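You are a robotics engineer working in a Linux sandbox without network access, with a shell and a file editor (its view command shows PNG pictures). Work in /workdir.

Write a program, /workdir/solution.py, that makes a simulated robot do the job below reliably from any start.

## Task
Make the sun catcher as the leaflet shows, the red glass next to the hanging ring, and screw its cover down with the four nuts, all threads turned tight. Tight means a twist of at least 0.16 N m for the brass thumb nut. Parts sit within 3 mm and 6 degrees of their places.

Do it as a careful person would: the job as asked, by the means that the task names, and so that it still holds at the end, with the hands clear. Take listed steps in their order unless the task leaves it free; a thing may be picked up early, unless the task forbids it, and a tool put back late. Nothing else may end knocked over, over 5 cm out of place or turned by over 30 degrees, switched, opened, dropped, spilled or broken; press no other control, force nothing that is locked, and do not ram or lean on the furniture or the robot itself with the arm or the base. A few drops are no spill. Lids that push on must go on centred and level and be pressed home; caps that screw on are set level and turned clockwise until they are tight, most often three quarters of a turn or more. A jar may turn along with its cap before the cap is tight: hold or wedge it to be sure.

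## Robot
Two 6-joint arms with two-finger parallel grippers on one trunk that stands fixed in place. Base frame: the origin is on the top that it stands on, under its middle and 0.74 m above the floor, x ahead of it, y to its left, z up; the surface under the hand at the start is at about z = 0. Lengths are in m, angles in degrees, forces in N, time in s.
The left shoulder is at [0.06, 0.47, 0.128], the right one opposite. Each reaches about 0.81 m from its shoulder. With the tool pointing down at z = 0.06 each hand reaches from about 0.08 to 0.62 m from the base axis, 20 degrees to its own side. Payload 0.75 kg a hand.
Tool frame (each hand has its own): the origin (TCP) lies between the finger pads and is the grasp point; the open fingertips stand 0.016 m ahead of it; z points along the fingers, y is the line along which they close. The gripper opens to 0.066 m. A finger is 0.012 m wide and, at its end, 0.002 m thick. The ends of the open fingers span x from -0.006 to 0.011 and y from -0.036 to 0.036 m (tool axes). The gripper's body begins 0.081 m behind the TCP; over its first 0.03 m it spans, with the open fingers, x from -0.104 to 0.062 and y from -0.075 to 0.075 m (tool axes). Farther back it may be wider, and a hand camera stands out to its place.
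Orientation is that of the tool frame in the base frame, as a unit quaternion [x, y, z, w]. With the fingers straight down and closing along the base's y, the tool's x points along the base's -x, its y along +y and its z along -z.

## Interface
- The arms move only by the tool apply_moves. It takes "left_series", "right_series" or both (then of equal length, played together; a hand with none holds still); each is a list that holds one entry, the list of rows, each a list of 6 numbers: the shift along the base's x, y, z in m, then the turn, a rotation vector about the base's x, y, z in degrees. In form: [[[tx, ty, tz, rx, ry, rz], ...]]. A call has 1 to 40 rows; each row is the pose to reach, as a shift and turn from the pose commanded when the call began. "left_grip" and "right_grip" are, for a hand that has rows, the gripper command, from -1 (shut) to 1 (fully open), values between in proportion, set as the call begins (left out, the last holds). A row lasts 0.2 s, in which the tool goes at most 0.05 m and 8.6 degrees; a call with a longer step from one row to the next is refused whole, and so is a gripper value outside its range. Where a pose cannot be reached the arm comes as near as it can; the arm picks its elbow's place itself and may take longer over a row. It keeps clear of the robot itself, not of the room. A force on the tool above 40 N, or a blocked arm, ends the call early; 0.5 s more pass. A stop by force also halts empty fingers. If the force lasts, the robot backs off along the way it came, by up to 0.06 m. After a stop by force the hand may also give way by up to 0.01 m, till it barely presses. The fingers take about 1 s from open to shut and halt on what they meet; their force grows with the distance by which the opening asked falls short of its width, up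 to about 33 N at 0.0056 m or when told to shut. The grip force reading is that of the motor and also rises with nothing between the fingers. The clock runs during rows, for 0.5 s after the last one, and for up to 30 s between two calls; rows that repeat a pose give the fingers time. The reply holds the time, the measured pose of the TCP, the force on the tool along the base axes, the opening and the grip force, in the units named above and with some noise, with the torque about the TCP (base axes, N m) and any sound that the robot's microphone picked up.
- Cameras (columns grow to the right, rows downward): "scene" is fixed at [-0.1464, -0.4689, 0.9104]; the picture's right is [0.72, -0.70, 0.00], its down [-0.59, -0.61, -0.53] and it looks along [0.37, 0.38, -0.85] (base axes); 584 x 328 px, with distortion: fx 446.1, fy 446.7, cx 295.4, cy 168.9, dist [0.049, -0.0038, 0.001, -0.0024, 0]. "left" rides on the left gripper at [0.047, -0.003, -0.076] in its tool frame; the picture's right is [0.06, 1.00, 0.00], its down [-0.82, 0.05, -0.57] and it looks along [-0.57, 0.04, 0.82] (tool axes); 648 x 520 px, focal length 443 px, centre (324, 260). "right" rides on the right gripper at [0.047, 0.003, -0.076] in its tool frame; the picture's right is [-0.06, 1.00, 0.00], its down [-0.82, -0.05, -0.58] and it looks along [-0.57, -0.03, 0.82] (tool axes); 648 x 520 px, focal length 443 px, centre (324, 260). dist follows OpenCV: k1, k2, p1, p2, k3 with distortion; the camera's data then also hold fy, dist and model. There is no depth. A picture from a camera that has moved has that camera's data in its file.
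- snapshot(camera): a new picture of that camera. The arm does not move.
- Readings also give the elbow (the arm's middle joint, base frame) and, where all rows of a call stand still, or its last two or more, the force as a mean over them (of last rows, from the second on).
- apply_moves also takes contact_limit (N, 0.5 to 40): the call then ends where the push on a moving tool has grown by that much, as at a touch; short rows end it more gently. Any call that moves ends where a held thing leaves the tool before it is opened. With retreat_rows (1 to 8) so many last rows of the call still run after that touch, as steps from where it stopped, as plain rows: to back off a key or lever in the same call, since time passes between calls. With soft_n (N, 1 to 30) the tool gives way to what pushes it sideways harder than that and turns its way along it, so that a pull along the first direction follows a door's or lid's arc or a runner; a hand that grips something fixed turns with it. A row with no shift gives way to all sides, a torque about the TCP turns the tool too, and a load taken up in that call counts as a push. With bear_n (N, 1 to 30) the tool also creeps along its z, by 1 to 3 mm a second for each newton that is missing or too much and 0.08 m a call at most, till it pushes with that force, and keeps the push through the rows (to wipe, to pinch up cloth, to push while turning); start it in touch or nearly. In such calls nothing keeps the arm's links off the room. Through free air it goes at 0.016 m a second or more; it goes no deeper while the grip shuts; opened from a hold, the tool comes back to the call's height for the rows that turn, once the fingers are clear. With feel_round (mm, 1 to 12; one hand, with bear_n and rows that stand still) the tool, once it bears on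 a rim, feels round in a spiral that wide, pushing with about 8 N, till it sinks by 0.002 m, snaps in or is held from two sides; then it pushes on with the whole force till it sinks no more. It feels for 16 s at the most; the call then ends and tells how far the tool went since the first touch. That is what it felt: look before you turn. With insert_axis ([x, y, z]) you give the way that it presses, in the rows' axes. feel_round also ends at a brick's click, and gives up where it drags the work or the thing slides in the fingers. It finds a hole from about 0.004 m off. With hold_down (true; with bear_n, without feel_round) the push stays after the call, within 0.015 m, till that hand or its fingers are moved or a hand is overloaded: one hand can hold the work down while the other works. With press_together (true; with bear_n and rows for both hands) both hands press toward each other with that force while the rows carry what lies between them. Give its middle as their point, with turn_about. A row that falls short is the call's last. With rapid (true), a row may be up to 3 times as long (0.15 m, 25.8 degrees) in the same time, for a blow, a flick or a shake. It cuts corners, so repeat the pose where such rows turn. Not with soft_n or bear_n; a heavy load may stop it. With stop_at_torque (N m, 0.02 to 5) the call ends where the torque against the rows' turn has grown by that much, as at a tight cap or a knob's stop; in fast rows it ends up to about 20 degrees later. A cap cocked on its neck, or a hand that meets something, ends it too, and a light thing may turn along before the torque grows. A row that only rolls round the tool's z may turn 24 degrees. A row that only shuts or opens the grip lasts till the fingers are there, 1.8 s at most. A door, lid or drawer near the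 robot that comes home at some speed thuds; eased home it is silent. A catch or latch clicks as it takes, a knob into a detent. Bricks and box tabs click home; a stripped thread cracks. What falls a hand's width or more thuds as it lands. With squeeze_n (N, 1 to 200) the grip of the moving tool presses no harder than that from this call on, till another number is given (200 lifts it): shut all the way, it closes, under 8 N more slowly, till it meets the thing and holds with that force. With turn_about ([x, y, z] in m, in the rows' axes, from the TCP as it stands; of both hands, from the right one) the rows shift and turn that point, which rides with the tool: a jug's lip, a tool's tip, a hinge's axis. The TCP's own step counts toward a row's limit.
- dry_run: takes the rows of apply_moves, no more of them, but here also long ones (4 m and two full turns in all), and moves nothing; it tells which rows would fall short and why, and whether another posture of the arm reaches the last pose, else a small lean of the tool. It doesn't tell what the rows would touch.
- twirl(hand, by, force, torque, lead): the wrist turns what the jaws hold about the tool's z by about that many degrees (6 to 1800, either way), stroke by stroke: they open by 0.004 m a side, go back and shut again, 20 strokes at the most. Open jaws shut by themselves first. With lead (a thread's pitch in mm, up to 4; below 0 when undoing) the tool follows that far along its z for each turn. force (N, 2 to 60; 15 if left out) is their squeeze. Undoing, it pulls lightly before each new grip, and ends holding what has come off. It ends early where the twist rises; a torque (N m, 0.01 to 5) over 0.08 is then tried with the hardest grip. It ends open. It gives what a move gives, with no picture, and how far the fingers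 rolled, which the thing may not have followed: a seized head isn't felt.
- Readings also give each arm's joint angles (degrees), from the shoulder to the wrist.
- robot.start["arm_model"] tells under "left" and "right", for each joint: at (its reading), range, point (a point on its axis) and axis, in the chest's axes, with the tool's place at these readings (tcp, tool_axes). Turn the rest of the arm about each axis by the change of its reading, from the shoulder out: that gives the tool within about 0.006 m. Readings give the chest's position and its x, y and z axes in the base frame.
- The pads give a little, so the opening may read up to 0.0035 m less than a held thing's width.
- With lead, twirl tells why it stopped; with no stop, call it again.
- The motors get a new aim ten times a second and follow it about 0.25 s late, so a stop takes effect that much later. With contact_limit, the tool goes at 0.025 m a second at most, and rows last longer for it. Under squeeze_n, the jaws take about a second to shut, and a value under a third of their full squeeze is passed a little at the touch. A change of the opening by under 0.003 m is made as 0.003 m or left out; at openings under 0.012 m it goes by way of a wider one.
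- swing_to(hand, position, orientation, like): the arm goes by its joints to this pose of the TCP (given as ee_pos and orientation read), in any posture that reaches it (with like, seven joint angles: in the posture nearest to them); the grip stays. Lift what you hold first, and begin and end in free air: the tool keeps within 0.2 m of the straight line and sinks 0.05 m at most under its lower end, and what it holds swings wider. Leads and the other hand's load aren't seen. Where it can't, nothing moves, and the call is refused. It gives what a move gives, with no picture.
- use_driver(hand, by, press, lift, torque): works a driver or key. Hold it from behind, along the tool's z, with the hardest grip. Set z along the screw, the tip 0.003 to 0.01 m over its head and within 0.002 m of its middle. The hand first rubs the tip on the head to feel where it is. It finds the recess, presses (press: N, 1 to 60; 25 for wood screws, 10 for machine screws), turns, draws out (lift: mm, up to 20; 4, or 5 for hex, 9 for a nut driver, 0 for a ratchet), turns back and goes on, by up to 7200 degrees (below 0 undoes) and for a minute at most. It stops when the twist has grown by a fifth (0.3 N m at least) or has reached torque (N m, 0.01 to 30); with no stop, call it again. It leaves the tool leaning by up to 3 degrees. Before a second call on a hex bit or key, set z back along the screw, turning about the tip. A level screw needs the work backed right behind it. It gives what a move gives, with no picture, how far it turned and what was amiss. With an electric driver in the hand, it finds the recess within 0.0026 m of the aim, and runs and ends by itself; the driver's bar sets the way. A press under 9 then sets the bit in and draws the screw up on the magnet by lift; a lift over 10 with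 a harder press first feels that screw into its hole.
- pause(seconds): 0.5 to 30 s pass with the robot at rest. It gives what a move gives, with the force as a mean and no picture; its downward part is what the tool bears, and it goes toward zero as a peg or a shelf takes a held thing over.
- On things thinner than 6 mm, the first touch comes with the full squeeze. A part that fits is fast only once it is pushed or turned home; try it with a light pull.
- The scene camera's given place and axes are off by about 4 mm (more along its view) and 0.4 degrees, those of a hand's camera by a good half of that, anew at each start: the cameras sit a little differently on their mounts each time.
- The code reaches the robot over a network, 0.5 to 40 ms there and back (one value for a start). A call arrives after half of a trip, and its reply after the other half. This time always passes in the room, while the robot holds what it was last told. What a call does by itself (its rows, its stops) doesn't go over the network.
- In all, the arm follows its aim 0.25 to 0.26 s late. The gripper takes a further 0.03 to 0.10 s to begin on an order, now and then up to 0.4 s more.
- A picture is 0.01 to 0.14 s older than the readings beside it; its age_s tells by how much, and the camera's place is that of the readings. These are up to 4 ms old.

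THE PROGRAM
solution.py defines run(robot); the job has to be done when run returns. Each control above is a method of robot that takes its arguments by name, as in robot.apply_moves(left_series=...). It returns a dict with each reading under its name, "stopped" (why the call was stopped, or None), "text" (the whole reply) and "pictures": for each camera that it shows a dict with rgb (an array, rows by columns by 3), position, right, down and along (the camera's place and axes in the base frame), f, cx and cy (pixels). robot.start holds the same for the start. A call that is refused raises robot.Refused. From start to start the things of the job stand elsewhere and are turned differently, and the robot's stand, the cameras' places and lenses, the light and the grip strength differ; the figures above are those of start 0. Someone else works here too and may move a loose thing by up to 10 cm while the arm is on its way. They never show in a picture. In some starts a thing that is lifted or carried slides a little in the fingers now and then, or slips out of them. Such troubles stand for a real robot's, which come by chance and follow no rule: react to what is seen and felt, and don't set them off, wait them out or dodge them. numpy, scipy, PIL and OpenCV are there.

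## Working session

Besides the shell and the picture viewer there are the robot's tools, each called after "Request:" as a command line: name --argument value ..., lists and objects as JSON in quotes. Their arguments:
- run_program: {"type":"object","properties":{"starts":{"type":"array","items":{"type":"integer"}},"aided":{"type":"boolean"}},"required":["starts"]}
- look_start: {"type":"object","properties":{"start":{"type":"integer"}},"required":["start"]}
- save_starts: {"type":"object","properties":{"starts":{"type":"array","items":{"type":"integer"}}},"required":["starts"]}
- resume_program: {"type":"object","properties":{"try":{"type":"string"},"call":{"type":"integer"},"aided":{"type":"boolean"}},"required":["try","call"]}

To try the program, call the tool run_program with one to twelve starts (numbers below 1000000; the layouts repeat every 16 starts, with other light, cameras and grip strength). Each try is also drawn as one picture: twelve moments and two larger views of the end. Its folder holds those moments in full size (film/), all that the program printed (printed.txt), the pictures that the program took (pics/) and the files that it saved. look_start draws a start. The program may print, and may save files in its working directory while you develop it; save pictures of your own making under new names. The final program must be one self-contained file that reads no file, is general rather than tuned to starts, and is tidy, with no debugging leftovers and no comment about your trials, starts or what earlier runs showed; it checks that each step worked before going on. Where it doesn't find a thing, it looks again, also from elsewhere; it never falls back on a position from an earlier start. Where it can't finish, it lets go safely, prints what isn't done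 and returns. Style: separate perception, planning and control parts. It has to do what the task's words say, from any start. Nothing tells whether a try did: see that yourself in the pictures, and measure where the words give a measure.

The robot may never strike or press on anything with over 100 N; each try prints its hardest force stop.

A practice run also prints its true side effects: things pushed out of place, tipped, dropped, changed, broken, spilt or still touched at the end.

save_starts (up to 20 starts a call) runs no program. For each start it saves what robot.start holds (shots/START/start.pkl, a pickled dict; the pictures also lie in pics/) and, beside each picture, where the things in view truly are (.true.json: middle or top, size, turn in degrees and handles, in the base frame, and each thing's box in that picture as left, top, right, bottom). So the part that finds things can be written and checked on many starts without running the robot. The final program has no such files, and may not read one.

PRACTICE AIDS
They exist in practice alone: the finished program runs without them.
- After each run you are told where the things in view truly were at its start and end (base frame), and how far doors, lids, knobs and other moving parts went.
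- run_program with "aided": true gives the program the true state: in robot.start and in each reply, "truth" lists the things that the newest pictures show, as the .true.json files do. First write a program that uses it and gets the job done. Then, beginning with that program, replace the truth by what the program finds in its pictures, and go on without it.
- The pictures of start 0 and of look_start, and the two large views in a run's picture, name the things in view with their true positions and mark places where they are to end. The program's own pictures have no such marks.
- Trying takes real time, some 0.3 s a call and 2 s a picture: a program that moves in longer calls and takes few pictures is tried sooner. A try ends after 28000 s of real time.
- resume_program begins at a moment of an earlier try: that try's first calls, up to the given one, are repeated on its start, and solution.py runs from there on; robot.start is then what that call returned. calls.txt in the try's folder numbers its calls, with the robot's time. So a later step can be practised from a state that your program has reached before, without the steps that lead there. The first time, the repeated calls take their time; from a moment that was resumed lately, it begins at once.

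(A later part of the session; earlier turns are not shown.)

```bash
cd /workdir; cat src/35_bench.py src/40_planning.py
```

```text
@dataclass
class Lead:
    """A place where a loose part of some kind was seen."""

    kind: str
    position: np.ndarray
    doubt: float


class Bench:
    """What is known about the things on the table."""

    CELL = 0.01
    GRID = np.stack(np.meshgrid(np.arange(0.0, 0.55, CELL), np.arange(-0.45, 0.451, CELL), 0.0), axis=-1)[:, :, 0]
    TRACKING = np.r_[3 * MM, 3 * MM, 0.4 * MM, 0.12 * DEG, 0.12 * DEG, 1 * DEG]

    def __init__(self):
        self.frame = None
        self.leaflet = None
        self.done = []
        self.leads = []
        self.table_shade = {}
        self.bare = np.full(self.GRID.shape[:2], 0.45)

    # ---- the frame and what is on it

    @property
    def top(self):
        """The plate that shows on top of the work, and its pose in the frame's axes."""
        if COVER_SLOT in self.done:
            return COVER, COVER_SLOT.places[0]
        return frame_with([slot.number for slot in self.done]), np.eye(4)

    def position(self, slot):
        return (self.frame @ slot.places[0])[:3, 3]

    def hull(self, slot):
        corners = apply(self.frame @ slot.places[0], SEATED[slot.kind].corners)
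        return np.r_[corners, corners + THREAD_LENGTH * UP] if slot.kind == "brass" else corners

    def track(self, view, occluders=()):
        """Follow the frame from where it was; False if it is not seen there."""
        plate, offset = self.top
        occluders = list(occluders) + [self.hull(slot) for slot in self.done if slot.kind == "brass"]
        prior = level_pose(np.r_[self.frame[:2, 3], FRAME_TOP], yaw_of(self.frame)) @ offset
        fits = [fit_pose(plate, [view], self.frame @ offset, self.TRACKING, reaches, occluders, prior)
                for reaches in ((6, 3, 2), (22, 15, 10, 6, 3, 2))]
        fit = max(fits, key=lambda fit: fit.count)
        if fit.support < 0.55 or fit.count < 50 or abs(fit.position[2] - prior[2, 3]) > 5 * MM or tilt_of(fit.place) > 2 * DEG:
            return False
        self.frame = fit.place @ inverse(offset)
        return True

    def sits(self, view, slot):
        """Whether the view shows the slot's part in its place; None if it hardly shows that place."""
        shape, place = SEATED[slot.kind], self.frame @ slot.places[0]
        nearer = [other for other in self.done if other != slot and other.kind != "cover"
                  and flat_distance(self.position(other), view.eye) < flat_distance(place[:3, 3], view.eye)]
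        occluders = [self.hull(other) for other in nearer]
        snug = fit_pose(shape, [view], place, np.r_[[0.5 * MM] * 3, 0.3 * DEG, 0.3 * DEG, 1 * DEG], (7, 4, 3, 2), occluders)
        if snug.in_sight < 0.5:
            return None
        pixels = view.project(apply(snug.place, circle(7.5 * MM, 12, shape.corners[:, 2].max())))[None]
        painted = np.mean(shape.paint.likeness(sample(view.hsv, pixels)) > 0.3)
        away = inverse(place) @ snug.place
        return snug.support > 0.55 and painted > 0.3 and np.linalg.norm(away[:3, 3]) < 2.5 * MM and tilt_of(away) < 5 * DEG

    def nut_on_stud(self, view, slot):
        """The middle of the nut that the view shows on the slot's stud, or None."""
        guess = shifted(self.frame @ slot.places[0], THREAD_LENGTH / 2 * UP)
        spread = np.r_[2 * MM, 2 * MM, 4 * MM, [1 * DEG] * 3]
        fit = refit(SOLIDS["brass"], [view], guess, spread, around((3, 0, 0, 0, 0, 0), (0, 3, 0, 0, 0, 0), (0, 0, 3, 0, 0, 0)))
        there = fit.support > 0.5 and fit.in_sight > 0.5 and flat_distance(fit.position, guess[:3, 3]) < 5 * MM
        return fit.position if there else None

    # ---- loose parts and bare table

    def explained(self, view):
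        """The mask of the studs, the ring and the parts that are in their places."""
        hulls = [self.hull(slot) for slot in self.done if slot.kind != "cover"]
        hulls.append(apply(self.frame, circle(RING_RADIUS, 8) + heading(0) * RING_CIRCLE))
        for stud in circle(STUD_CIRCLE, 4, phase=EIGHTH):
            hulls.append(apply(self.frame, stud + np.r_[circle(STUD_RADIUS, 4), circle(STUD_RADIUS, 4, STUD_TOP - FRAME_TOP)]))
        mask = np.zeros_like(view.fingers)
        for hull in hulls:
            view.fill(mask, hull, 2)
        return mask

    def on_leaflet(self, position):
        if self.leaflet is None:
            return False
        x, y, _ = apply(inverse(self.leaflet), position)
        return x > -5 * MM and abs(y) < LEAFLET_WIDTH / 2 + 0.5 * x

    def notice(self, view):
        """Note the loose parts and the bare table that an empty hand's view shows."""
        explained = self.explained(view)
        for kind, solid in SOLIDS.items():
            for blob in find_blobs(view, solid):
                column, row = blob.pixel.astype(int)
                if blob.doubt < 1.0 and not explained[row, column] and not self.on_leaflet(blob.position):
                    self.add_lead(Lead(kind, blob.position, blob.doubt))
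        for blob in find_blobs(view, COVER, COVER_STORED_TOP):
            if blob.doubt < 1.0 and flat_distance(blob.position, self.frame[:3, 3]) > 0.12 and not self.on_leaflet(blob.position):
                self.add_lead(Lead("cover", blob.position, blob.doubt))
        seen = shades(view, self.GRID.reshape(-1, 3)).reshape(self.GRID.shape)
        off = np.linalg.norm(seen - self.table_shade[view.model], axis=-1)
        self.bare = np.where(np.isnan(off), self.bare, 0.7 * self.bare + 0.3 * (off < 0.055))

    def add_lead(self, lead):
        same = [old for old in self.leads if old.kind == lead.kind and flat_distance(old.position, lead.position) < 0.025]
        if all(lead.doubt < old.doubt + 0.15 for old in same):
            self.forget(lead.kind, lead.position, 0.025)
            self.leads.append(lead)

    def forget(self, kind, position, radius=0.03):
        self.leads = [lead for lead in self.leads if lead.kind != kind or flat_distance(lead.position, position) >= radius]

    def learn_table(self, views):
        """Take the table's colour, as this camera sees it, from round the frame."""
        points = np.r_[self.frame[:2, 3], 0.0] + circle(PLATE_RADIUS + 0.02, 60)
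        self.table_shade[views[0].model] = np.nanmedian(np.concatenate([shades(view, points) for view in views]), axis=0)

    def bare_spots(self):
        """Places on the table, and how far round each it looks bare."""
        radii = cv2.distanceTransform((self.bare > 0.5).astype(np.uint8), cv2.DIST_L2, 5) * self.CELL
        return self.GRID.reshape(-1, 3), radii.ravel()
# ======================================================================
# Planning: where to look from, how to grip and which way to go
# ======================================================================

SAFE_HEIGHT = 50 * MM  # fingers and their load cross the table above this
EASY_REACH = 0.57  # from a shoulder to its wrist, seen from above
WANTED_ROOM, LEAST_ROOM = 25 * MM, 6 * MM

# Stances of a hand that looks at a point: how far behind it, how high, and its pitch.
WIDE = [(0.09, 0.22, 0), (0.18, 0.17, -18), (0.0, 0.21, 18)]
NEAR = [(0.03, 0.15, 0), (0.1, 0.13, -18)]
CLOSE = [(0.015, 0.09, 0), (0.05, 0.085, -22), (-0.015, 0.09, 22), (0.08, 0.075, -40)]
ASIDE = [(0.2, 0.11, -28), (0.22, 0.14, -22)]


def hand_points():
    """Points on the outside of the gripper's body and wrist, in the tool frame."""
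    points = [circle(0.04, 8, z) for z in (-0.17, -0.24)]
    for (low, high), half, z in itertools.product([(-0.104, 0.075)], [0.028], (-0.081, -0.12)):
        points += [np.linspace((low, y, z), (high, y, z), 8) for y in (-half, 0.0, half)]
    for y, z in itertools.product((-0.075, 0.075), (-0.081, -0.11)):
        points.append(np.linspace((-0.04, y, z), (0.04, y, z), 5))
    return np.concatenate(points)


HAND = hand_points()
FINGERS = np.concatenate([finger_corners(0.045, side) for side in (-1, 1)])


@dataclass(frozen=True)
class Part:
    """A kind of part as the hands see it.

    width lies between the faces that are gripped, and the fingers open by spare more.
    Each grip is a pose of the tool in the part's axes, with what speaks against it.
    """

    kind: str
    shape: object
    width: float
    spare: float
    grips: list


@dataclass
class Load:
    """A part in the fingers, its pose in the tool frame, and where it lay."""

    part: Part
    held: np.ndarray
    origin: np.ndarray = None

    def corners(self, tool):
        return apply(tool @ self.held, self.part.shape.corners)


def grips_at(tips, turns, pad, pitches=(0, 10, -10, 20, -20, 30, -30), rolls=(0, 9, -9, 18, -18)):
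    """Grips with the fingertips' middle at tips, the place pad along the tool's x on it."""
    return [(abs(pitch) / 10 + abs(roll) / 3, hand_pose(tips, turn, pitch * DEG) @ pose(turn=(roll * DEG, 0, 0))
             @ pose((-pad, 0, -FINGER_TIP))) for turn, pitch, roll in itertools.product(turns, pitches, rolls)]


def make_parts():
    square, eighths, depth = (np.pi / 2, -np.pi / 2), np.arange(8) * EIGHTH, 8 * MM
    tips = (GLASS_HEIGHT / 2 - depth) * UP
    parts = [Part(colour, SOLIDS[colour], WEDGE_OUTER - WEDGE_INNER, 11 * MM, grips_at(tips, square, PAD_MIDDLE))
             for colour in COLOURS if colour != "amber"]
    parts.append(Part("amber", SOLIDS["amber"], 2 * SUN_APOTHEM, 11 * MM, grips_at(tips, eighths, PAD_MIDDLE, rolls=[0])))
    parts.append(Part("brass", SOLIDS["brass"], 2 * NUT_RADIUS, 11 * MM,
                      grips_at((NUT_HEIGHT / 2 - 9 * MM) * UP, np.arange(12) * 30 * DEG, 0.0, rolls=[0])))
    hub = [grips_at(heading(angle) * 27.5 * MM - 9 * MM * UP, np.add(square, angle), PAD_MIDDLE, [0], [0])
           for angle in eighths[[0, 3, 4, 7]] + EIGHTH / 2]
    parts.append(Part("cover", COVER, 18 * MM, 16 * MM, sum(hub, [])))
    return {part.kind: part for part in parts}


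PARTS = make_parts()


def crowding(room):
    return max(0.0, 1 - room / WANTED_ROOM) * 6


class Planner:
    """Chooses poses and routes that the arms reach and that keep the hands off everything."""

    def __init__(self, arms, bench):
        self.arms, self.bench = arms, bench
        self.posts = [((0.0, 0.0), 0.05, 0.08), ((0.0, 0.0), 0.035, 2.0)]
        for arm in arms:
            self.posts += [(arm.kin.shoulder[:2], 0.09, 0.08), (arm.kin.shoulder[:2], 0.06, 0.19)]

    # ---- room and reach

    def distance(self, points):
        """How near the points come to the mast, the arms' bases and the leaflet."""
        gaps = [np.maximum(np.linalg.norm(points[:, :2] - middle, axis=1) - radius, points[:, 2] - top)
                for middle, radius, top in self.posts]
        if self.bench.leaflet is not None:
            x, y, z = apply(inverse(self.bench.leaflet), points).T
            lean = np.arctan2(LEAFLET_DEPTH / 2, LEAFLET_HEIGHT)
            face = (np.abs(x - LEAFLET_DEPTH / 2) - LEAFLET_DEPTH / 2) * np.cos(lean) + z * np.sin(lean)
            gaps.append(np.maximum(face, np.abs(y) - LEAFLET_WIDTH / 2 - 0.01))
        return np.min(gaps, axis=0)

    def room(self, tool, load=None):
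        body, rest = apply(tool, HAND), [apply(tool, FINGERS)] + ([load.corners(tool)] if load else [])
        return min(self.distance(np.concatenate([body] + rest)).min(), body[:, 2].min() - 0.03)

    @staticmethod
    def stretch(arm, point):
        return flat_distance(arm.kin.shoulder, point)

    def arm_for(self, position, goal=None, empty=False):
        """The arm that gets at position; of two that do, the one nearer to goal."""
        goal = position if goal is None else goal
        arms = [arm for arm in self.arms if not (empty and arm.load)]
        return min(arms, key=lambda arm: (max(self.stretch(arm, position), EASY_REACH), self.stretch(arm, goal)))

    @staticmethod
    def raised(tool, load=None):
        lowest = min(apply(tool, FINGERS)[:, 2].min(), load.corners(tool)[:, 2].min() if load else np.inf)
        return shifted(tool, max(0.0, SAFE_HEIGHT - lowest) * UP)

    @staticmethod
    def parking(arm):
        side = np.sign(arm.kin.shoulder[1])
        return hand_pose(arm.kin.shoulder * [1, 1, 0] + [0.24, -0.13 * side, 0.08 if arm.load else 0.17], -side * 35 * DEG)

    # ---- routes

    @staticmethod
    def postures(arm, tools):
        result, q = [], arm.q
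        for tool in tools:
            q = arm.model.posture(tool, q)
            if q is None:
                return None
            result.append(q)
        return result

    def route(self, arm, target):
        """Postures that lead up, across and down to target, or None."""
        start, load = arm.tool, arm.load
        first, last = self.raised(start, load), self.raised(target, load)
        ends = self.postures(arm, [first, last, target])
        if ends is None:
            ends = self.postures(arm, [start, last, target])
        if ends is None:
            return None
        side, height = np.sign(arm.kin.shoulder[1]), max(first[2, 3], last[2, 3], 0.09)
        ways = [[]]
        for x, y in ((0.27, 0.2), (0.27, 0.1), (0.3, 0.3)):
            hub = arm.model.posture(hand_pose((x, y * side, height), -side * 50 * DEG), arm.q)
            if hub is not None:
                arrive, leave = (np.r_[hub[:5], end[5]] for end in ends[:2])
                ways += [[(arrive + leave) / 2], [arrive, leave]]
        wanted = min(WANTED_ROOM, self.room(first, load), self.room(last, load)) - 4 * MM
        best, most = None, -np.inf
        for way in ways:
            stops = [ends[0], *way, ends[1]]
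            room = min(self.room(arm.model.tool(arm.kin.between(a, b, share)), load)
                       for a, b in itertools.pairwise(stops) for share in np.linspace(0, 1, 14))
            if room > most:
                best, most = stops, room
            if room >= wanted:
                break
        if most < min(wanted, LEAST_ROOM):
            return None
        stops = [arm.q] + best + [ends[2]]
        return [b for a, b in itertools.pairwise(stops) if np.abs(b - a).max() > 0.2 * DEG] or [ends[2]]

    def first_feasible(self, arm, options):
        """Of (choice, tool poses) options, the first choice that the arm can carry out, and the route to it."""
        trials = 0
        for choice, tools in options:
            onward = self.postures(arm, tools)
            route = self.route(arm, tools[0]) if onward else None
            if route:
                if arm.can_follow(route + onward[1:]):
                    return choice, route
                trials += 1
                if trials > 40:
                    break
        raise Trouble(f"the {arm.side} hand finds no way there")

    # ---- looking

    def viewpoint(self, arm, point, stances, unlike=(), facing=None):
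        """The route to a pose that shows point, from another side than the views in unlike."""
        out = np.arctan2(*(point - arm.kin.shoulder)[1::-1])
        facing = out if facing is None else facing
        options = []
        for (rank, (back, height, pitch)), yaw in itertools.product(enumerate(stances), facing + np.arange(18) * 20 * DEG):
            tool = hand_pose(np.r_[point[:2], height] - back * heading(yaw), yaw, pitch * DEG)
            room = self.room(tool, arm.load)
            alike = sum(max(0.0, 1 - abs(wrap(yaw - np.arctan2(*-view.tool[1::-1, 0]))) / (60 * DEG)) for view in unlike)
            if room > LEAST_ROOM + 5 * MM and self.stretch(arm, apply(tool, -0.2 * UP)) > 0.13:
                options.append((abs(wrap(yaw - facing)) + 1.5 * rank + 5 * alike + crowding(room - 0.01), tool))
        options.sort(key=lambda option: option[0])
        return self.first_feasible(arm, ((None, [tool]) for _, tool in options))[1]

    def search_spots(self, near):
        """Points that between them show all of the table within reach, the nearest first."""
        spots = [np.array([x, y, 0.0]) for x in (0.03, 0.22, 0.41) for y in np.arange(-3, 4) * 0.17]
        spots = [spot for spot in spots if self.distance(spot[None])[0] > 0.02]
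        return sorted(spots, key=lambda spot: flat_distance(spot, near))

    # ---- gripping and placing

    def placings(self, arm, load, places, reach=EASY_REACH):
        """(cost, place) for the places to which the arm can easily bring its load, the best first."""
        result = []
        for place in places:
            tool = place @ inverse(load.held)
            wrist = apply(tool, -0.2 * UP)
            room, stretch = self.room(tool, load), self.stretch(arm, wrist)
            on_stud = load.part.kind == "brass" and flat_distance(place[:3, 3], self.bench.frame[:3, 3]) < PLATE_RADIUS
            askew = np.arccos(np.clip(-tool[2, 2], -1, 1)) > (6 if on_stud else 38) * DEG
            if room > LEAST_ROOM and stretch < reach and not askew:
                twist = abs(wrap(np.arctan2(*-tool[1::-1, 0]) - np.arctan2(*(wrist - arm.kin.shoulder)[1::-1])))
                if twist < 160 * DEG:
                    result.append((crowding(room) + twist / 3 + 10 * max(0.0, stretch - 0.5), place))
        return sorted(result, key=lambda placing: placing[0])

    def grasp(self, arm, part, lying, places):
        """A grip on the part where it lies, if possible one that also serves to place it, and the route."""
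        options = []
        for cost, grip in part.grips:
            tool = lying @ grip
            before = tool @ pose((0, 0, -16 * MM))
            room = min(self.room(tool), self.room(before))
            if room > LEAST_ROOM:
                placings = self.placings(arm, Load(part, inverse(grip)), places)
                twist = abs(difference(tool, arm.tool)[5])
                options.append((cost + crowding(room) + twist / 5 + (placings[0][0] if placings else 8), grip, [before, tool]))
        options.sort(key=lambda option: option[0])
        return self.first_feasible(arm, (option[1:] for option in options))

    def placing(self, arm, places):
        """The best of the places for the arm's load and the route to above it."""
        options = []
        for _, place in self.placings(arm, arm.load, places, EASY_REACH + 0.012):
            tool = place @ inverse(arm.load.held)
            options.append((place, [self.raised(tool, arm.load), tool]))
        return self.first_feasible(arm, options)

    def resting_places(self, arm, goal):
        """Poses on bare table for the arm's load, from which the arm that suits goal can take it."""
        corners, taker = arm.load.part.shape.corners, self.arm_for(goal)
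        radius = np.linalg.norm(corners[:, :2], axis=1).max() + 12 * MM
        spots, bare = self.bench.bare_spots()
        others = [(self.bench.frame[:3, 3], PLATE_RADIUS)] + [(lead.position, 0.025) for lead in self.bench.leads]
        for middle, size in others:
            bare = np.minimum(bare, np.linalg.norm(spots[:, :2] - middle[:2], axis=1) - size)
        room = self.distance(spots + 0.1 * UP)
        own, taken = (np.linalg.norm(spots[:, :2] - each.kin.shoulder[:2], axis=1) for each in (arm, taker))
        cost = (40 * np.maximum(0, radius + 0.015 - bare) + 30 * np.maximum(0, 0.12 - room) + 10 * (taken > EASY_REACH - 0.005)
                + 20 * np.maximum(0, np.maximum(own, taken) - 0.53) + np.linalg.norm(spots - goal, axis=1))
        fit = np.flatnonzero((bare > radius) & (room > 0.07) & (own < EASY_REACH - 0.005) & (own > 0.2))
        for i in fit[np.argsort(cost[fit])][:12]:
            yield [level_pose(spots[i] - corners[:, 2].min() * UP, k * 30 * DEG) for k in range(12)]
        yield [arm.load.origin]

    # ---- turning a nut

    @staticmethod
    def astride(middle, tool):
        """The upright pose, facing as tool does, with the fingertips beside a nut whose middle is there."""
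        return hand_pose(middle + (FINGER_TIP - 2 * MM) * UP, np.arctan2(*-tool[1::-1, 0]))

    def sweep(self, arm, middle):
        """The lowest and highest wrist angle between which the hand can turn above a nut, and the route to there."""
        tool = self.astride(middle, arm.tool)
        angles = np.radians(np.arange(-165, 166, 15))
        postures = (arm.model.posture(tool @ pose(turn=turn * UP), arm.q) for turn in (0.0, np.pi))
        q = next((q for q in postures if q is not None), None)
        if q is None:
            raise Trouble(f"the {arm.side} hand does not reach the stud")
        tools = [arm.model.tool(arm.kin.rolled(q, angle)) for angle in angles]
        rooms = np.array([self.room(tool) for tool in tools])
        ends = [(first, last) for first, last in itertools.combinations(range(len(angles)), 2)
                if last - first >= 4 and rooms[first:last + 1].min() > 2 * LEAST_ROOM]
        ends.sort(key=lambda pair: pair[0] - pair[1])
        return self.first_feasible(arm, ((angles[[first, last]], [self.raised(tools[first])] + tools[first:last:3] + [tools[last]])
                                         for first, last in ends if (last - first) % 3 == 1))

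    def spare_roll(self, arm):
        """How far the wrist can turn clockwise from where it is, half a turn at most."""
        for turn in np.radians(np.arange(10, 181, 10)):
            q = arm.kin.rolled(arm.q, arm.wrist + turn)
            if not arm.kin.allowed(q) or self.room(arm.model.tool(q)) < WANTED_ROOM:
                break
        return turn - 10 * DEG
```

```bash
cd /workdir; cat src/50_control.py
```

```text
# ======================================================================
# Control: moving one arm
# ======================================================================


class Slack:
    """Where the soft joints come to rest against their command, learnt while moving.

    A joint rests at command + bias + sag * lever, less a friction against its last
    direction that grows with the lever.
    """

    SAG = np.array([0.0, 2.3, 1.7, 0.0, 0.0, 0.0]) * DEG
    FRICTION = np.array([0.3, 0.05, 0.1, 0.08, 0.08, 0.2]) * DEG
    LOADED_FRICTION = np.array([0.0, 1.2, 1.1, 0.0, 0.0, 0.0]) * DEG
    JITTER = np.array([0.14, 0.25, 0.28, 0.13, 0.23, 0.23]) * DEG

    def __init__(self):
        self.state = np.c_[np.zeros(6), self.SAG, self.FRICTION, self.LOADED_FRICTION]
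        self.covariance = np.array([np.diag([0.2, 1.5, 0.1, 0.5]) ** 2 * DEG ** 2] * 6)

    @staticmethod
    def terms(levers, directions):
        return np.c_[np.ones(6), levers, -directions, -directions * np.abs(levers)]

    def expected(self, levers, directions):
        return (self.state * self.terms(levers, directions)).sum(axis=1)

    def learn(self, levers, directions, rest):
        terms = self.terms(levers, directions)
        surprise = rest - self.expected(levers, directions)
        for j in np.flatnonzero(np.abs(directions) > 0.9):
            self.covariance[j, 0, 0] += (0.2 * self.JITTER[j]) ** 2
            spread = self.covariance[j] @ terms[j]
            gain = spread / (terms[j] @ spread + self.JITTER[j] ** 2)
            self.state[j] += gain * np.clip(surprise[j], -1.5 * DEG, 1.5 * DEG)
            self.covariance[j] -= np.outer(gain, spread)


class Arm:
    """One arm, addressed by the true pose of its tool."""

    MAX_ROWS = 40

    def __init__(self, robot, side):
        self.robot, self.side = robot, side
        self.kin = Kinematics(robot.start, side)
        self.model = Calibration(self.kin, robot.start["pictures"][side], side)
        self.slack = Slack()
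        self.q = self.kin.home.copy()
        self.load = None
        self.read(robot.start)
        self.lose_track()

    # ---- readings

    def read(self, reply):
        self.reply = reply
        self.opening = reply[self.side + "_grip_width"]
        self.force = np.array(reply.get(self.side + "_mean force", reply[self.side + "_wrist_force"]))
        self.torque = np.array(reply[self.side + "_ft_torque"])
        q = np.radians(reply[self.side + "_joint angles"])[self.kin.JOINTS]
        tool = pose(reply[self.side + "_ee_pos"], Rotation.from_quat(reply[self.side + "_orientation"]).as_matrix())
        rough, jacobian = self.kin.jacobian(q)
        weights = 1 / np.array([0.1 * MM] * 3 + [0.06 * DEG] * 3)
        rows = np.vstack([jacobian * weights[:, None], np.eye(6) / (0.06 * DEG)])
        wanted = np.r_[difference(tool, rough) * weights, np.zeros(6)]
        self.q = q + np.linalg.lstsq(rows, wanted, rcond=None)[0]
        return reply

    @property
    def tool(self):
        return self.model.tool(self.q)

    @property
    def wrist(self):
        return self.kin.clockwise * self.q[5]

    def look(self):
        picture = self.robot.snapshot(camera=self.side)["pictures"][self.side]
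        self.q = self.model.joints_of_picture(picture, self.q)
        return View(picture, self.model, self.q.copy(), self.opening)

    def hulls(self, view):
        """What this hand hides in a view of the other hand's camera."""
        if view.model is self.model:
            return []
        fingers = [finger_corners(self.opening + grow, side) for side in (-1, 1) for grow in (-4 * MM, 4 * MM)]
        return [apply(self.tool, corners) for corners in fingers + [HAND]]

    # ---- free motion

    def lose_track(self):
        """The robot has changed the commanded pose by itself: go on from a guess at it."""
        self.command = self.kin.forward(self.q - self.slack.expected(self.kin.levers(self.q), np.zeros(6)))
        self.synced = False

    def sync(self):
        """Make the commanded pose known again. Only in free air."""
        aim = self.q - self.slack.expected(self.kin.levers(self.q), np.zeros(6))
        tool = self.kin.forward(aim)
        like = np.zeros(7)
        like[self.kin.JOINTS] = np.degrees(aim)
        self.read(self.robot.swing_to(hand=self.side, position=tool[:3, 3].tolist(), like=like.tolist(),
                                      orientation=Rotation.from_matrix(tool[:3, :3]).as_quat().tolist()))
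        self.command, self.synced = tool, True

    def trace(self, postures, step):
        """Joint rows through the postures, at most step apart and easing out at the end."""
        rows, first = [], self.q
        for last in postures:
            probe = [self.kin.forward(self.kin.between(first, last, s)) for s in np.linspace(0, 1, 5)]
            steps = np.array([difference(b, a) for a, b in itertools.pairwise(probe)])
            length = 4 * max(np.linalg.norm(steps[:, :3], axis=1).max(),
                             np.linalg.norm(steps[:, 3:], axis=1).max() * step / (6.5 * DEG), 1e-6)
            count = int(np.ceil(length / step))
            shares = list(np.arange(1, count + 1) / count)
            if last is postures[-1]:
                shares[-1:-1] = [1 - rest / length for rest in (12 * MM, 5 * MM, 1.5 * MM) if rest < 0.7 * length / count]
            rows += [self.kin.between(first, last, s) for s in shares]
            first = last
        return rows

    def aims(self, rows):
        """Commands that bring the joints to these rows, and the joints' last directions."""
        commands, directions, reached = [], np.zeros(6), self.q.copy()
        for q in rows:
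            travel = q - reached
            moving = np.abs(travel) > 0.06 * DEG
            directions = np.where(moving, np.sign(travel), directions)
            reached = np.where(moving, q, reached)
            commands.append(self.kin.forward(q - self.slack.expected(self.kin.levers(q), directions)))
        return commands, directions

    def send(self, commands, **options):
        """Play commanded poses; the command is unknown afterward if the call ended early."""
        spaced, last = [], self.command
        for command in commands:
            step = difference(command, last)
            count = int(max(np.linalg.norm(step[:3]) / 0.048, np.linalg.norm(step[3:]) / (8.4 * DEG))) + 1
            spaced += [nudged(last, step * (i + 1) / count) for i in range(count)]
            last = command
        while spaced:
            count = min(len(spaced), self.MAX_ROWS)
            while np.abs(np.diff([difference(c, self.command)[3:] for c in spaced[:count]], axis=0)).max(initial=0) > 1:
                count -= 1
            steps = np.array([difference(c, self.command) for c in spaced[:count]])
            self.call(np.c_[steps[:, :3], np.degrees(steps[:, 3:])], **options)
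            if self.reply["stopped"] or "out of reach" in self.reply["text"]:
                self.lose_track()
                return False
            self.command, spaced = spaced[count - 1], spaced[count:]
        return True

    def can_follow(self, postures):
        """Ask the robot whether it would get through these postures."""
        rows = self.trace(postures, 0.05)
        steps = np.array([difference(c, self.command) for c in self.aims(rows[::-1][::len(rows) // 30 + 1][::-1])[0]])
        for last, step in itertools.pairwise(steps[:, 3:]):
            if np.linalg.norm(step - last) > np.pi:
                step -= 2 * np.pi * unit(step)
        try:
            reply = self.robot.dry_run(**{self.side + "_series": [np.c_[steps[:, :3], np.degrees(steps[:, 3:])].tolist()]})
        except self.robot.Refused:
            return False
        return "fall short" not in reply["text"]

    def call(self, rows, opening=None, **options):
        options[self.side + "_series"] = [np.asarray(rows, float).tolist()]
        if opening is not None:
            options[self.side + "_grip"] = float(np.clip(2 * opening / FULL_OPENING - 1, -1, 1))
        return self.read(self.robot.apply_moves(**options))

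    def follow(self, postures, step=0.03, free=True, **options):
        """Move through joint postures. free says that nothing is touched on the way."""
        if free and not self.synced:
            self.sync()
        rows = self.trace(postures, step)
        commands, directions = self.aims(rows)
        if not self.send(commands, **options):
            raise Trouble(f"the {self.side} arm was stopped: {self.reply['stopped'] or 'out of reach'}")
        if free:
            commanded = self.kin.solve(self.command, self.q)
            self.slack.learn(self.kin.levers(self.q), directions, self.q - commanded)

    def move(self, *targets, **options):
        """Move the tool through true poses."""
        postures, q = [], self.q
        for target in targets:
            q = self.model.posture(target, q)
            if q is None:
                raise Trouble(f"the {self.side} arm cannot reach {np.round(target[:3, 3], 3)}")
            postures.append(q)
        self.follow(postures, **options)

    def settle(self, target, tolerance, tries=4, **options):
        """Move to target until each tool axis is within its tolerance."""
        for _ in range(tries):
            self.move(target, **options)
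            if np.all(np.abs(apply(inverse(target), self.tool[:3, 3])) < tolerance):
                return True
        return False

    # ---- in touch with things

    def grip(self, opening, **options):
        self.call(np.zeros((2, 6)), opening=opening, **options)

    @property
    def holds(self):
        return self.load is not None and abs(self.opening - self.load.part.width) < 6 * MM

    def press(self, rows=3, **options):
        """Bear down where the tool is."""
        self.call(np.zeros((rows, 6)), **options)
        self.lose_track()

    def sink(self, depth):
        """Straight down from where the tool is, slowly."""
        if depth > 1 * MM:
            self.move(shifted(self.tool, -depth * UP), step=0.004, free=False)

    def roll(self, by, pace, sink=0.0, **options):
        """Turn the wrist alone, clockwise from above if by is above 0; False if that is cut short."""
        whole = np.r_[-sink * UP, self.command[:3, 2] * by]
        steps = np.linspace(0, 1, int(abs(by) / pace) + 2)[1:, None] * whole
        self.call(np.c_[steps[:, :3], np.degrees(steps[:, 3:])], **options)
        self.command = nudged(self.command, whole)
        if self.reply["stopped"] or "out of reach" in self.reply["text"]:
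            self.lose_track()
            return False
        return True

    def rise(self, height):
        """Straight up, slowly at first."""
        marks = [mark for mark in (4 * MM, 12 * MM, 24 * MM, 40 * MM) if mark < height - 2 * MM]
        self.call([[0, 0, z, 0, 0, 0] for z in marks + [height]])
        self.lose_track()

    def let_go(self, spare=8 * MM):
        self.load = None
        self.grip(self.opening + spare)
        self.rise(55 * MM)
```

```bash
cd /workdir; cat src/60_job.py
```

```text
# ======================================================================
# Control: the job, step by step
# ======================================================================

IN_HAND = np.r_[2 * MM, 3 * MM, 3 * MM, 5 * DEG, 4 * DEG, 3 * DEG]
TURN = 2 * np.pi
SNUG, TIGHT = 0.07, 0.19  # twists in N m
NUT_OPENING = 42 * MM
STILL = np.r_[[2 * MM] * 3, [2 * DEG] * 3]

# The views that calibrate an arm: its turn from straight out, then the stance.
CALIBRATING = [(0, (0.12, 0.22, 0)), (0, (0.2, 0.1, -25)), (-70, (0.01, 0.1, 0)), (0, (0.0, 0.09, 0)),
               (0, (0.03, 0.15, 10)), (70, (0.01, 0.1, 0)), (130, (0.02, 0.12, 10))]


class Job:
    TRIES = 7

    def __init__(self, robot):
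        self.robot = robot
        self.arms = [Arm(robot, "right"), Arm(robot, "left")]
        self.bench = Bench()
        self.planner = Planner(self.arms, self.bench)
        self.ready = False
        self.last_seen = None

    # ---- getting about and looking

    def park(self, arm):
        target = self.planner.parking(arm)
        if np.linalg.norm(arm.tool[:3, 3] - target[:3, 3]) > 0.04:
            arm.follow(self.planner.first_feasible(arm, [(None, [target])])[1])

    def give_way_to(self, arm):
        for other in self.arms:
            if other is not arm:
                self.park(other)

    def look(self, arm):
        view = arm.look()
        if self.ready and arm.load is None:
            self.bench.notice(view)
        return view

    def look_at(self, arm, point, stances, unlike=(), facing=None):
        self.give_way_to(arm)
        arm.follow(self.planner.viewpoint(arm, point, stances, unlike, facing), opening=FULL_OPENING)
        return self.look(arm)

    def search(self, near):
        """Views of the table, from near outward, each with its arm and the point looked at."""
        for spot in [np.r_[near[:2], 0.0]] + self.planner.search_spots(near):
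            arm = self.planner.arm_for(spot, empty=True)
            try:
                yield arm, spot, self.look_at(arm, spot, WIDE)
            except Trouble:
                continue

    def find_frame(self, near):
        """Find the frame anew, and tell from its ring how it is turned."""
        plate, offset = self.bench.top
        for arm, spot, view in self.search(near):
            fit = find_plate(plate, view, spot, FRAME_TOP + offset[2, 3], 0.14)
            views, evidence = [], np.zeros(8)
            while fit and fit.support > 0.7 and len(views) < 4:
                place = in_eighths(fit.place, views[-1][1]) if views else fit.place
                views.append((view, place))
                evidence += ring_evidence(view, place @ inverse(offset))
                if len(views) > 1 and np.diff(np.sort(evidence))[-1] > 0.35:
                    self.bench.frame = place @ inverse(offset) @ level_pose((0, 0, 0), evidence.argmax() * EIGHTH)
                    return
                view = self.look_at(arm, place[:3, 3], NEAR, [seen for seen, _ in views[1:]])
                fit = find_plate(plate, view, place[:3, 3], FRAME_TOP + offset[2, 3], 0.06)
        raise Trouble("the frame is nowhere to be seen")

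    # ---- getting ready

    def calibrate(self, arm):
        """Fit the arm's calibration to views of the frame; return the frame and the views."""
        middle = self.bench.frame[:3, 3]
        out = np.arctan2(*(middle - arm.kin.shoulder)[1::-1])
        views, sightings = [], []
        for turn, stance in CALIBRATING:
            try:
                view = self.look_at(arm, middle, [stance], facing=out + turn * DEG * np.sign(arm.kin.shoulder[1]))
            except Trouble:
                continue
            fit = find_plate(FRAME, view, middle, FRAME_TOP, 0.06)
            if fit and fit.support > 0.75:
                views.append(view)
                sightings.append((view.q, view.to_camera @ in_eighths(fit.place, self.bench.frame)))
        if len(views) < 4:
            raise Trouble(f"the {arm.side} camera saw the frame too seldom")
        frame, misses = arm.model.fit(sightings)
        if np.sort(misses)[-1] > 12:
            raise Trouble(f"the {arm.side} camera's views of the frame disagree")
        return frame, views

    def get_ready(self):
        """Find the frame, calibrate both arms on it, and look the table over."""
        for arm in self.arms:
            self.park(arm)
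        self.find_frame(np.array([0.3, 0.0, 0.0]) if self.bench.frame is None else self.bench.frame[:3, 3])
        frames, views = zip(*(self.calibrate(arm) for arm in self.arms))
        frame = link([arm.model for arm in self.arms], frames)
        if frame is None:
            raise Trouble("the two cameras disagree on where the frame is")
        everything = sum(views, [])
        for view in everything:
            view.update()
        evidence = sum(ring_evidence(view, frame) for view in everything)
        self.bench.frame = frame @ level_pose((0, 0, 0), evidence.argmax() * EIGHTH)
        self.bench.leaflet = locate_leaflet(everything)
        for arm, own in zip(self.arms[::-1], views[::-1]):
            self.bench.learn_table(own)
            for x, y in ((0.4, 0.24), (0.24, 0.26), (0.08, 0.25), (0.14, 0.06)):
                try:
                    everything.append(self.look_at(arm, np.array([x, y * np.sign(arm.kin.shoulder[1]), 0.0]), WIDE))
                except Trouble:
                    continue
        self.bench.leaflet = locate_leaflet(everything)
        for view in everything:
            self.bench.notice(view)
        self.ready = True
        return True

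    # ---- finding and taking a part

    def examine(self, arm, kind, position):
        """The pose of the part that seems to lie at position, from close by; or None."""
        solid, views = SOLIDS[kind], []
        for _ in range(3):
            views.append(self.look_at(arm, position, CLOSE, views))
            blob = nearest_blob(views[-1], solid, position, 0.04)
            if blob is None and len(views) == 1:
                continue
            position = position if blob is None else blob.position
            if len(views) > 1:
                fit = find_solid(solid, views, position, 0.03)
                if fit is None or fit.support < 0.45:
                    return None
                if fit.support > (0.84 if len(views) == 2 else 0.68) - 0.08 * (kind == "brass"):
                    return fit.place
        return None

    def examine_cover(self, arm, position):
        """The pose of the cover, with its holes on the odd spokes and its x axis between the rails; or None."""
        views, places = [], []
        for stances in (WIDE, NEAR, NEAR, NEAR):
            views.append(self.look_at(arm, position, stances, views[1:]))
            fit = find_plate(COVER, views[-1], position, COVER_STORED_TOP, 0.08)
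            if fit is None or fit.support < 0.7:
                return None
            places.append(in_eighths(fit.place, places[0]) if places else fit.place)
            position = fit.position
            holes = sum(map(hole_evidence, views, places))
            if len(views) > 1 and abs(holes) > 1.0:
                places = [place @ level_pose((0, 0, 0), EIGHTH * (holes < 0)) for place in places]
                return places[-1] @ level_pose((0, 0, 0), 2 * EIGHTH * (sum(map(rail_evidence, views, places)) < 0))
        return None

    def seek(self, slot):
        """Find a loose part for the slot; return the arm that should take it and its pose."""
        goal, tried = self.bench.position(slot), []
        near = goal if self.last_seen is None else self.last_seen
        searching = None
        while True:
            leads = [lead for lead in self.bench.leads if lead.kind == slot.kind
                     and all(flat_distance(lead.position, old) > 0.025 for old in tried)
                     and min(self.planner.stretch(arm, lead.position) for arm in self.arms) < 0.62]
            lead = min(leads, key=lambda lead: flat_distance(lead.position, near) + 0.6 * lead.doubt, default=None)
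            if lead is None:
                searching = searching or self.search(tried[0] if tried else near)
                if next(searching, None) is None:
                    raise Trouble("no such part is to be seen")
                continue
            tried.append(lead.position)
            arm = self.planner.arm_for(lead.position, goal)
            try:
                place = self.examine_cover(arm, lead.position) if slot == COVER_SLOT else self.examine(arm, slot.kind, lead.position)
            except Trouble:
                place = None
            self.bench.forget(slot.kind, lead.position)
            if place is not None:
                self.bench.add_lead(Lead(slot.kind, place[:3, 3], 0.0))
                return arm, place

    def take(self, arm, slot, lying):
        """Grip the part, lift it, and see how it sits in the fingers."""
        part = PARTS[slot.kind]
        self.last_seen = lying[:3, 3]
        grip, route = self.planner.grasp(arm, part, lying, [self.bench.frame @ place for place in slot.places])
        arm.follow(route, opening=part.width + part.spare)
        fit = refit(part.shape, [arm.look()], lying, STILL, around((3, 0, 0, 0, 0, 0), (0, 3, 0, 0, 0, 0)))
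        if fit.support < 0.55:
            raise Trouble("the part is no longer where it was")
        lying = fit.place
        target = lying @ grip
        arm.settle(target @ pose((0, 0, -12 * MM)), np.array([1.5, 2.0, 2.5]) * MM, step=0.01)
        arm.settle(target, np.array([1.2, 2.0, 1.3]) * MM, tries=2, step=0.006, free=False)
        short = -apply(inverse(target), arm.tool[:3, 3])[2]
        if short > 4.5 * MM:
            raise Trouble("the fingers do not get down beside the part")
        if short > 1.5 * MM:
            arm.move(target @ pose((0, 0, -short - 0.5 * MM)), free=False)
        arm.grip(0.0)
        arm.load = Load(part, inverse(arm.tool) @ lying, lying)
        if not arm.holds:
            arm.load = None
            arm.grip(part.width + part.spare)
            raise Trouble("the fingers did not close on the part's faces")
        self.bench.forget(slot.kind, lying[:3, 3])
        arm.move(self.planner.raised(shifted(arm.tool, 0.02 * UP), arm.load), step=0.015, free=False)
        if slot != COVER_SLOT:
            self.check_load(arm, arm.look())

    def check_load(self, arm, view):
        """See how the load sits in the fingers now."""
        load = arm.load
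        if not arm.holds:
            raise Trouble("the part has left the fingers")
        turns = [(0, 0, 0, 0, 0, 3)] if load.part.kind == "cover" else [(0, 0, 0, 9, 0, 0), (0, 0, 0, 0, 7, 0)]
        starts = around((3, 0, 0, 0, 0, 0), (0, 3, 0, 0, 0, 0), (0, 0, 3, 0, 0, 0), *turns)
        fit = refit(load.part.shape, [view], arm.tool @ load.held, IN_HAND, starts, arm.hulls(view))
        if fit.support < 0.55:
            raise Trouble("the part is not seen in the fingers as it should be")
        load.held = inverse(arm.tool) @ fit.place

    def set_down(self, arm, goal):
        """Put the load on bare table, where the arm that suits goal can take it."""
        load = arm.load
        self.give_way_to(arm)
        for places in self.planner.resting_places(arm, goal):
            try:
                place, route = self.planner.placing(arm, places)
            except Trouble:
                continue
            arm.follow(route)
            arm.move(shifted(place, 6 * MM * UP) @ inverse(load.held), step=0.015, free=False)
            arm.press(rows=6, bear_n=2)
            arm.let_go(load.part.spare)
            self.last_seen = place[:3, 3]
            self.bench.add_lead(Lead(load.part.kind, place[:3, 3], 0.0))
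            return
        raise Trouble("there is no bare place to put the part down")

    # ---- bringing a part to its slot

    def observe(self, arm, watcher):
        """See through the watcher's camera where the load and the frame are; False if the frame is not there."""
        view = watcher.look()
        self.check_load(arm, view)
        return self.bench.track(view, [arm.load.corners(arm.tool)] + arm.hulls(view))

    def offset(self, arm, place):
        """The step from a place on the frame to the load."""
        return difference(arm.tool @ arm.load.held, self.bench.frame @ place)

    def hover(self, arm, place, height, **options):
        arm.move(shifted(self.bench.frame @ place, height * UP) @ inverse(arm.load.held), **options)

    def bring(self, arm, slot, watcher):
        """Carry the load to above its slot; return its place in the frame's axes, or None if that is out of reach."""
        for _ in range(3):
            if watcher is arm:
                self.give_way_to(arm)
            elif not self.bench.track(watcher.look()):
                self.watch_frame(watcher)
            try:
                place, route = self.planner.placing(arm, [self.bench.frame @ place for place in slot.places])
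            except Trouble:
                return None
            place = inverse(self.bench.frame) @ place
            arm.follow(route)
            if self.observe(arm, watcher):
                return place
            self.find_frame(self.bench.frame[:3, 3])
        raise Trouble("the frame does not stay in sight")

    def line_up(self, arm, watcher, place, height):
        """Hold the load this high above its place, as exactly as the arm allows."""
        size = np.linalg.norm(arm.load.part.shape.corners[:, :2], axis=1).max()
        for tolerance in np.array([0.8, 0.9, 1.0, 1.2, 1.4, 1.6]) * MM:
            self.hover(arm, place, height, step=0.012)
            if not self.observe(arm, watcher):
                raise Trouble("the frame is no longer where it was")
            off = self.offset(arm, place)
            if np.hypot(np.linalg.norm(off[:2]), off[5] * size) < tolerance and off[2] < height + 4 * MM:
                return

    def enter(self, arm, watcher, place, rim):
        """Lower the load past the rim or the studs' tops, which it meets this high above its place."""
        for _ in range(3):
            self.line_up(arm, watcher, place, rim + 3 * MM)
            self.hover(arm, place, rim - 5 * MM, step=0.004, free=False)
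            if self.offset(arm, place)[2] > rim - 2.5 * MM:
                arm.press(bear_n=6, feel_round=4, insert_axis=[0, 0, -1])
            if self.offset(arm, place)[2] < rim - 2.5 * MM:
                return
            arm.rise(12 * MM)
        raise Trouble("it does not go in")

    def confirm(self, arm, slot):
        """Whether the slot's part is seen in its place, if need be from other sides."""
        views, noes = [arm.look()], 0
        self.bench.done.append(slot)
        while True:
            verdict = self.bench.sits(views[-1], slot) if self.bench.track(views[-1]) else None
            noes += verdict is not None and not verdict
            if verdict:
                return True
            if noes == 3 or len(views) == 4:
                self.bench.done.remove(slot)
                self.last_seen = self.bench.position(slot)
                self.bench.add_lead(Lead(slot.kind, self.last_seen, 0.0))
                return False
            views.append(self.look_at(arm, self.bench.position(slot), CLOSE, views))

    def fetch(self, slot):
        """Bring a part to above the slot, handing it over by way of the table if need be."""
        for _ in range(4):
            arm, lying = self.seek(slot)
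            self.take(arm, slot, lying)
            place = self.bring(arm, slot, arm)
            if place is not None:
                return arm, place
            self.set_down(arm, self.bench.position(slot))
        raise Trouble("neither hand reaches its place")

    def seat_glass(self, slot):
        arm, place = self.fetch(slot)
        self.enter(arm, arm, place, FRAME_TOP - POCKET_FLOOR)
        arm.sink(self.offset(arm, place)[2])
        arm.let_go()
        return self.confirm(arm, slot)

    def watch_frame(self, watcher):
        """Point a camera at the frame from beside it."""
        for _ in range(2):
            if self.bench.track(self.look_at(watcher, self.bench.frame[:3, 3], ASIDE)):
                return
            self.find_frame(self.bench.frame[:3, 3])
        raise Trouble("the frame does not stay in sight")

    def lay_cover(self, slot):
        """The cover hides the frame from the hand that holds it, so the other hand watches."""
        arm, lying = self.seek(slot)
        watcher = next(other for other in self.arms if other is not arm)
        self.watch_frame(watcher)
        self.take(arm, slot, lying)
        place = self.bring(arm, slot, watcher)
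        if place is None:
            raise Trouble("the hand does not reach the frame with it")
        self.enter(arm, watcher, place, STUD_TOP - POCKET_FLOOR - GLASS_HEIGHT)
        arm.sink(self.offset(arm, place)[2] - 3 * MM)
        arm.let_go(12 * MM)
        self.bench.done.append(slot)
        return True

    # ---- the nuts

    def start_nut(self, slot):
        """Slide a nut down its stud and give it the first turn."""
        arm, place = self.fetch(slot)
        self.enter(arm, arm, place, NUT_HEIGHT)
        arm.sink(self.offset(arm, place)[2] - THREAD_LENGTH + 1 * MM)
        arm.roll(self.planner.spare_roll(arm), 8 * DEG, 1.5 * MM, stop_at_torque=SNUG)
        arm.load = None
        arm.grip(NUT_OPENING)
        self.bench.done.append(slot)
        self.screw(arm, slot, 4.2 * TURN)
        return True

    def straddle(self, arm, slot, pad):
        """Centre the open fingers on the slot's nut; return the nut's height above its seat."""
        view = arm.look()
        self.bench.track(view)
        nut, seat = self.bench.nut_on_stud(view, slot), self.bench.position(slot)
        if nut is None:
            raise Trouble("the nut is not seen on its stud")
        target = self.planner.astride(np.r_[nut[:2], seat[2]], arm.tool) @ pose((-pad, 0, 0))
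        if arm.tool[2, 3] > target[2, 3] + 0.02:
            arm.settle(shifted(target, 0.02 * UP), np.array([2.0, 2.0, 3.0]) * MM, step=0.01)
        arm.settle(target, np.array([0.8, 0.8, 1.3]) * MM, tries=3, step=0.006)
        return nut[2] - seat[2]

    def stroke(self, arm, slot, start, by, hard):
        """Take a new grip with the wrist at start and turn; return how far, and whether the nut resisted."""
        if not arm.synced:
            arm.sync()
        if abs(start - arm.wrist) > 5 * DEG:
            arm.roll(start - arm.wrist, 20 * DEG)
        self.straddle(arm, slot, PAD_MIDDLE if hard else 1 * MM)
        arm.grip(0.0)
        if abs(arm.opening - PARTS["brass"].width) > 4 * MM:
            raise Trouble("the fingers did not close on the nut")
        start = arm.wrist
        through = arm.roll(by, (3 if hard else 10) * DEG, by / TURN * THREAD_PITCH, stop_at_torque=TIGHT if hard else SNUG)
        turned = arm.wrist - start
        arm.grip(NUT_OPENING)
        return turned, not through

    def screw(self, arm, slot, most, snug=False):
        """Turn the nut down until it is tight, or by most; return how far it went and whether it is tight."""
        self.give_way_to(arm)
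        (low, high), route = self.planner.sweep(arm, self.bench.position(slot))
        if flat_distance(arm.tool[:3, 3], self.bench.position(slot)) > 0.01 or not low - 10 * DEG < arm.wrist < high + 10 * DEG:
            arm.follow(route, opening=NUT_OPENING)
        total, tight, short_strokes = 0.0, False, 4 * snug
        while total < most - 10 * DEG and not tight:
            by = min(high - low, most - total, 60 * DEG if short_strokes else TURN)
            start = low if arm.wrist + by > high else arm.wrist
            turned, resisted = self.stroke(arm, slot, start, by, hard=short_strokes > 0)
            total, tight = total + turned, resisted and short_strokes > 0
            short_strokes = 4 if resisted else max(0, short_strokes - 1)
        arm.rise(0.04)
        return total, tight

    # ---- keeping at it

    def recover(self, slot):
        """After trouble: put down what is held and bring the fingers clear."""
        for arm in self.arms:
            if arm.load and not arm.holds:
                self.last_seen, arm.load = arm.tool[:3, 3], None
            if self.planner.raised(arm.tool, arm.load)[2, 3] > arm.tool[2, 3] + 0.01:
                arm.rise(0.045)
        for arm in self.arms:
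            if arm.load:
                self.set_down(arm, self.bench.position(slot))

    def persist(self, step, *slot):
        """Try a step until it reports success."""
        self.last_seen = None
        for _ in range(self.TRIES):
            try:
                if any(arm.load for arm in self.arms):
                    self.recover(*slot)
                if step(*slot):
                    return
            except Trouble as trouble:
                print(f"{slot[0] if slot else 'getting ready'}: {trouble}")
                try:
                    self.recover(*slot or [None])
                except Trouble as more:
                    print(f"  and {more}")
        raise Trouble("giving up")

    def carry_out(self):
        self.persist(self.get_ready)
        for slot in GLASS_SLOTS:
            self.persist(self.seat_glass, slot)
        self.persist(self.lay_cover, COVER_SLOT)
        for arm in self.arms:
            self.park(arm)


def run(robot):
    Job(robot).carry_out()
```

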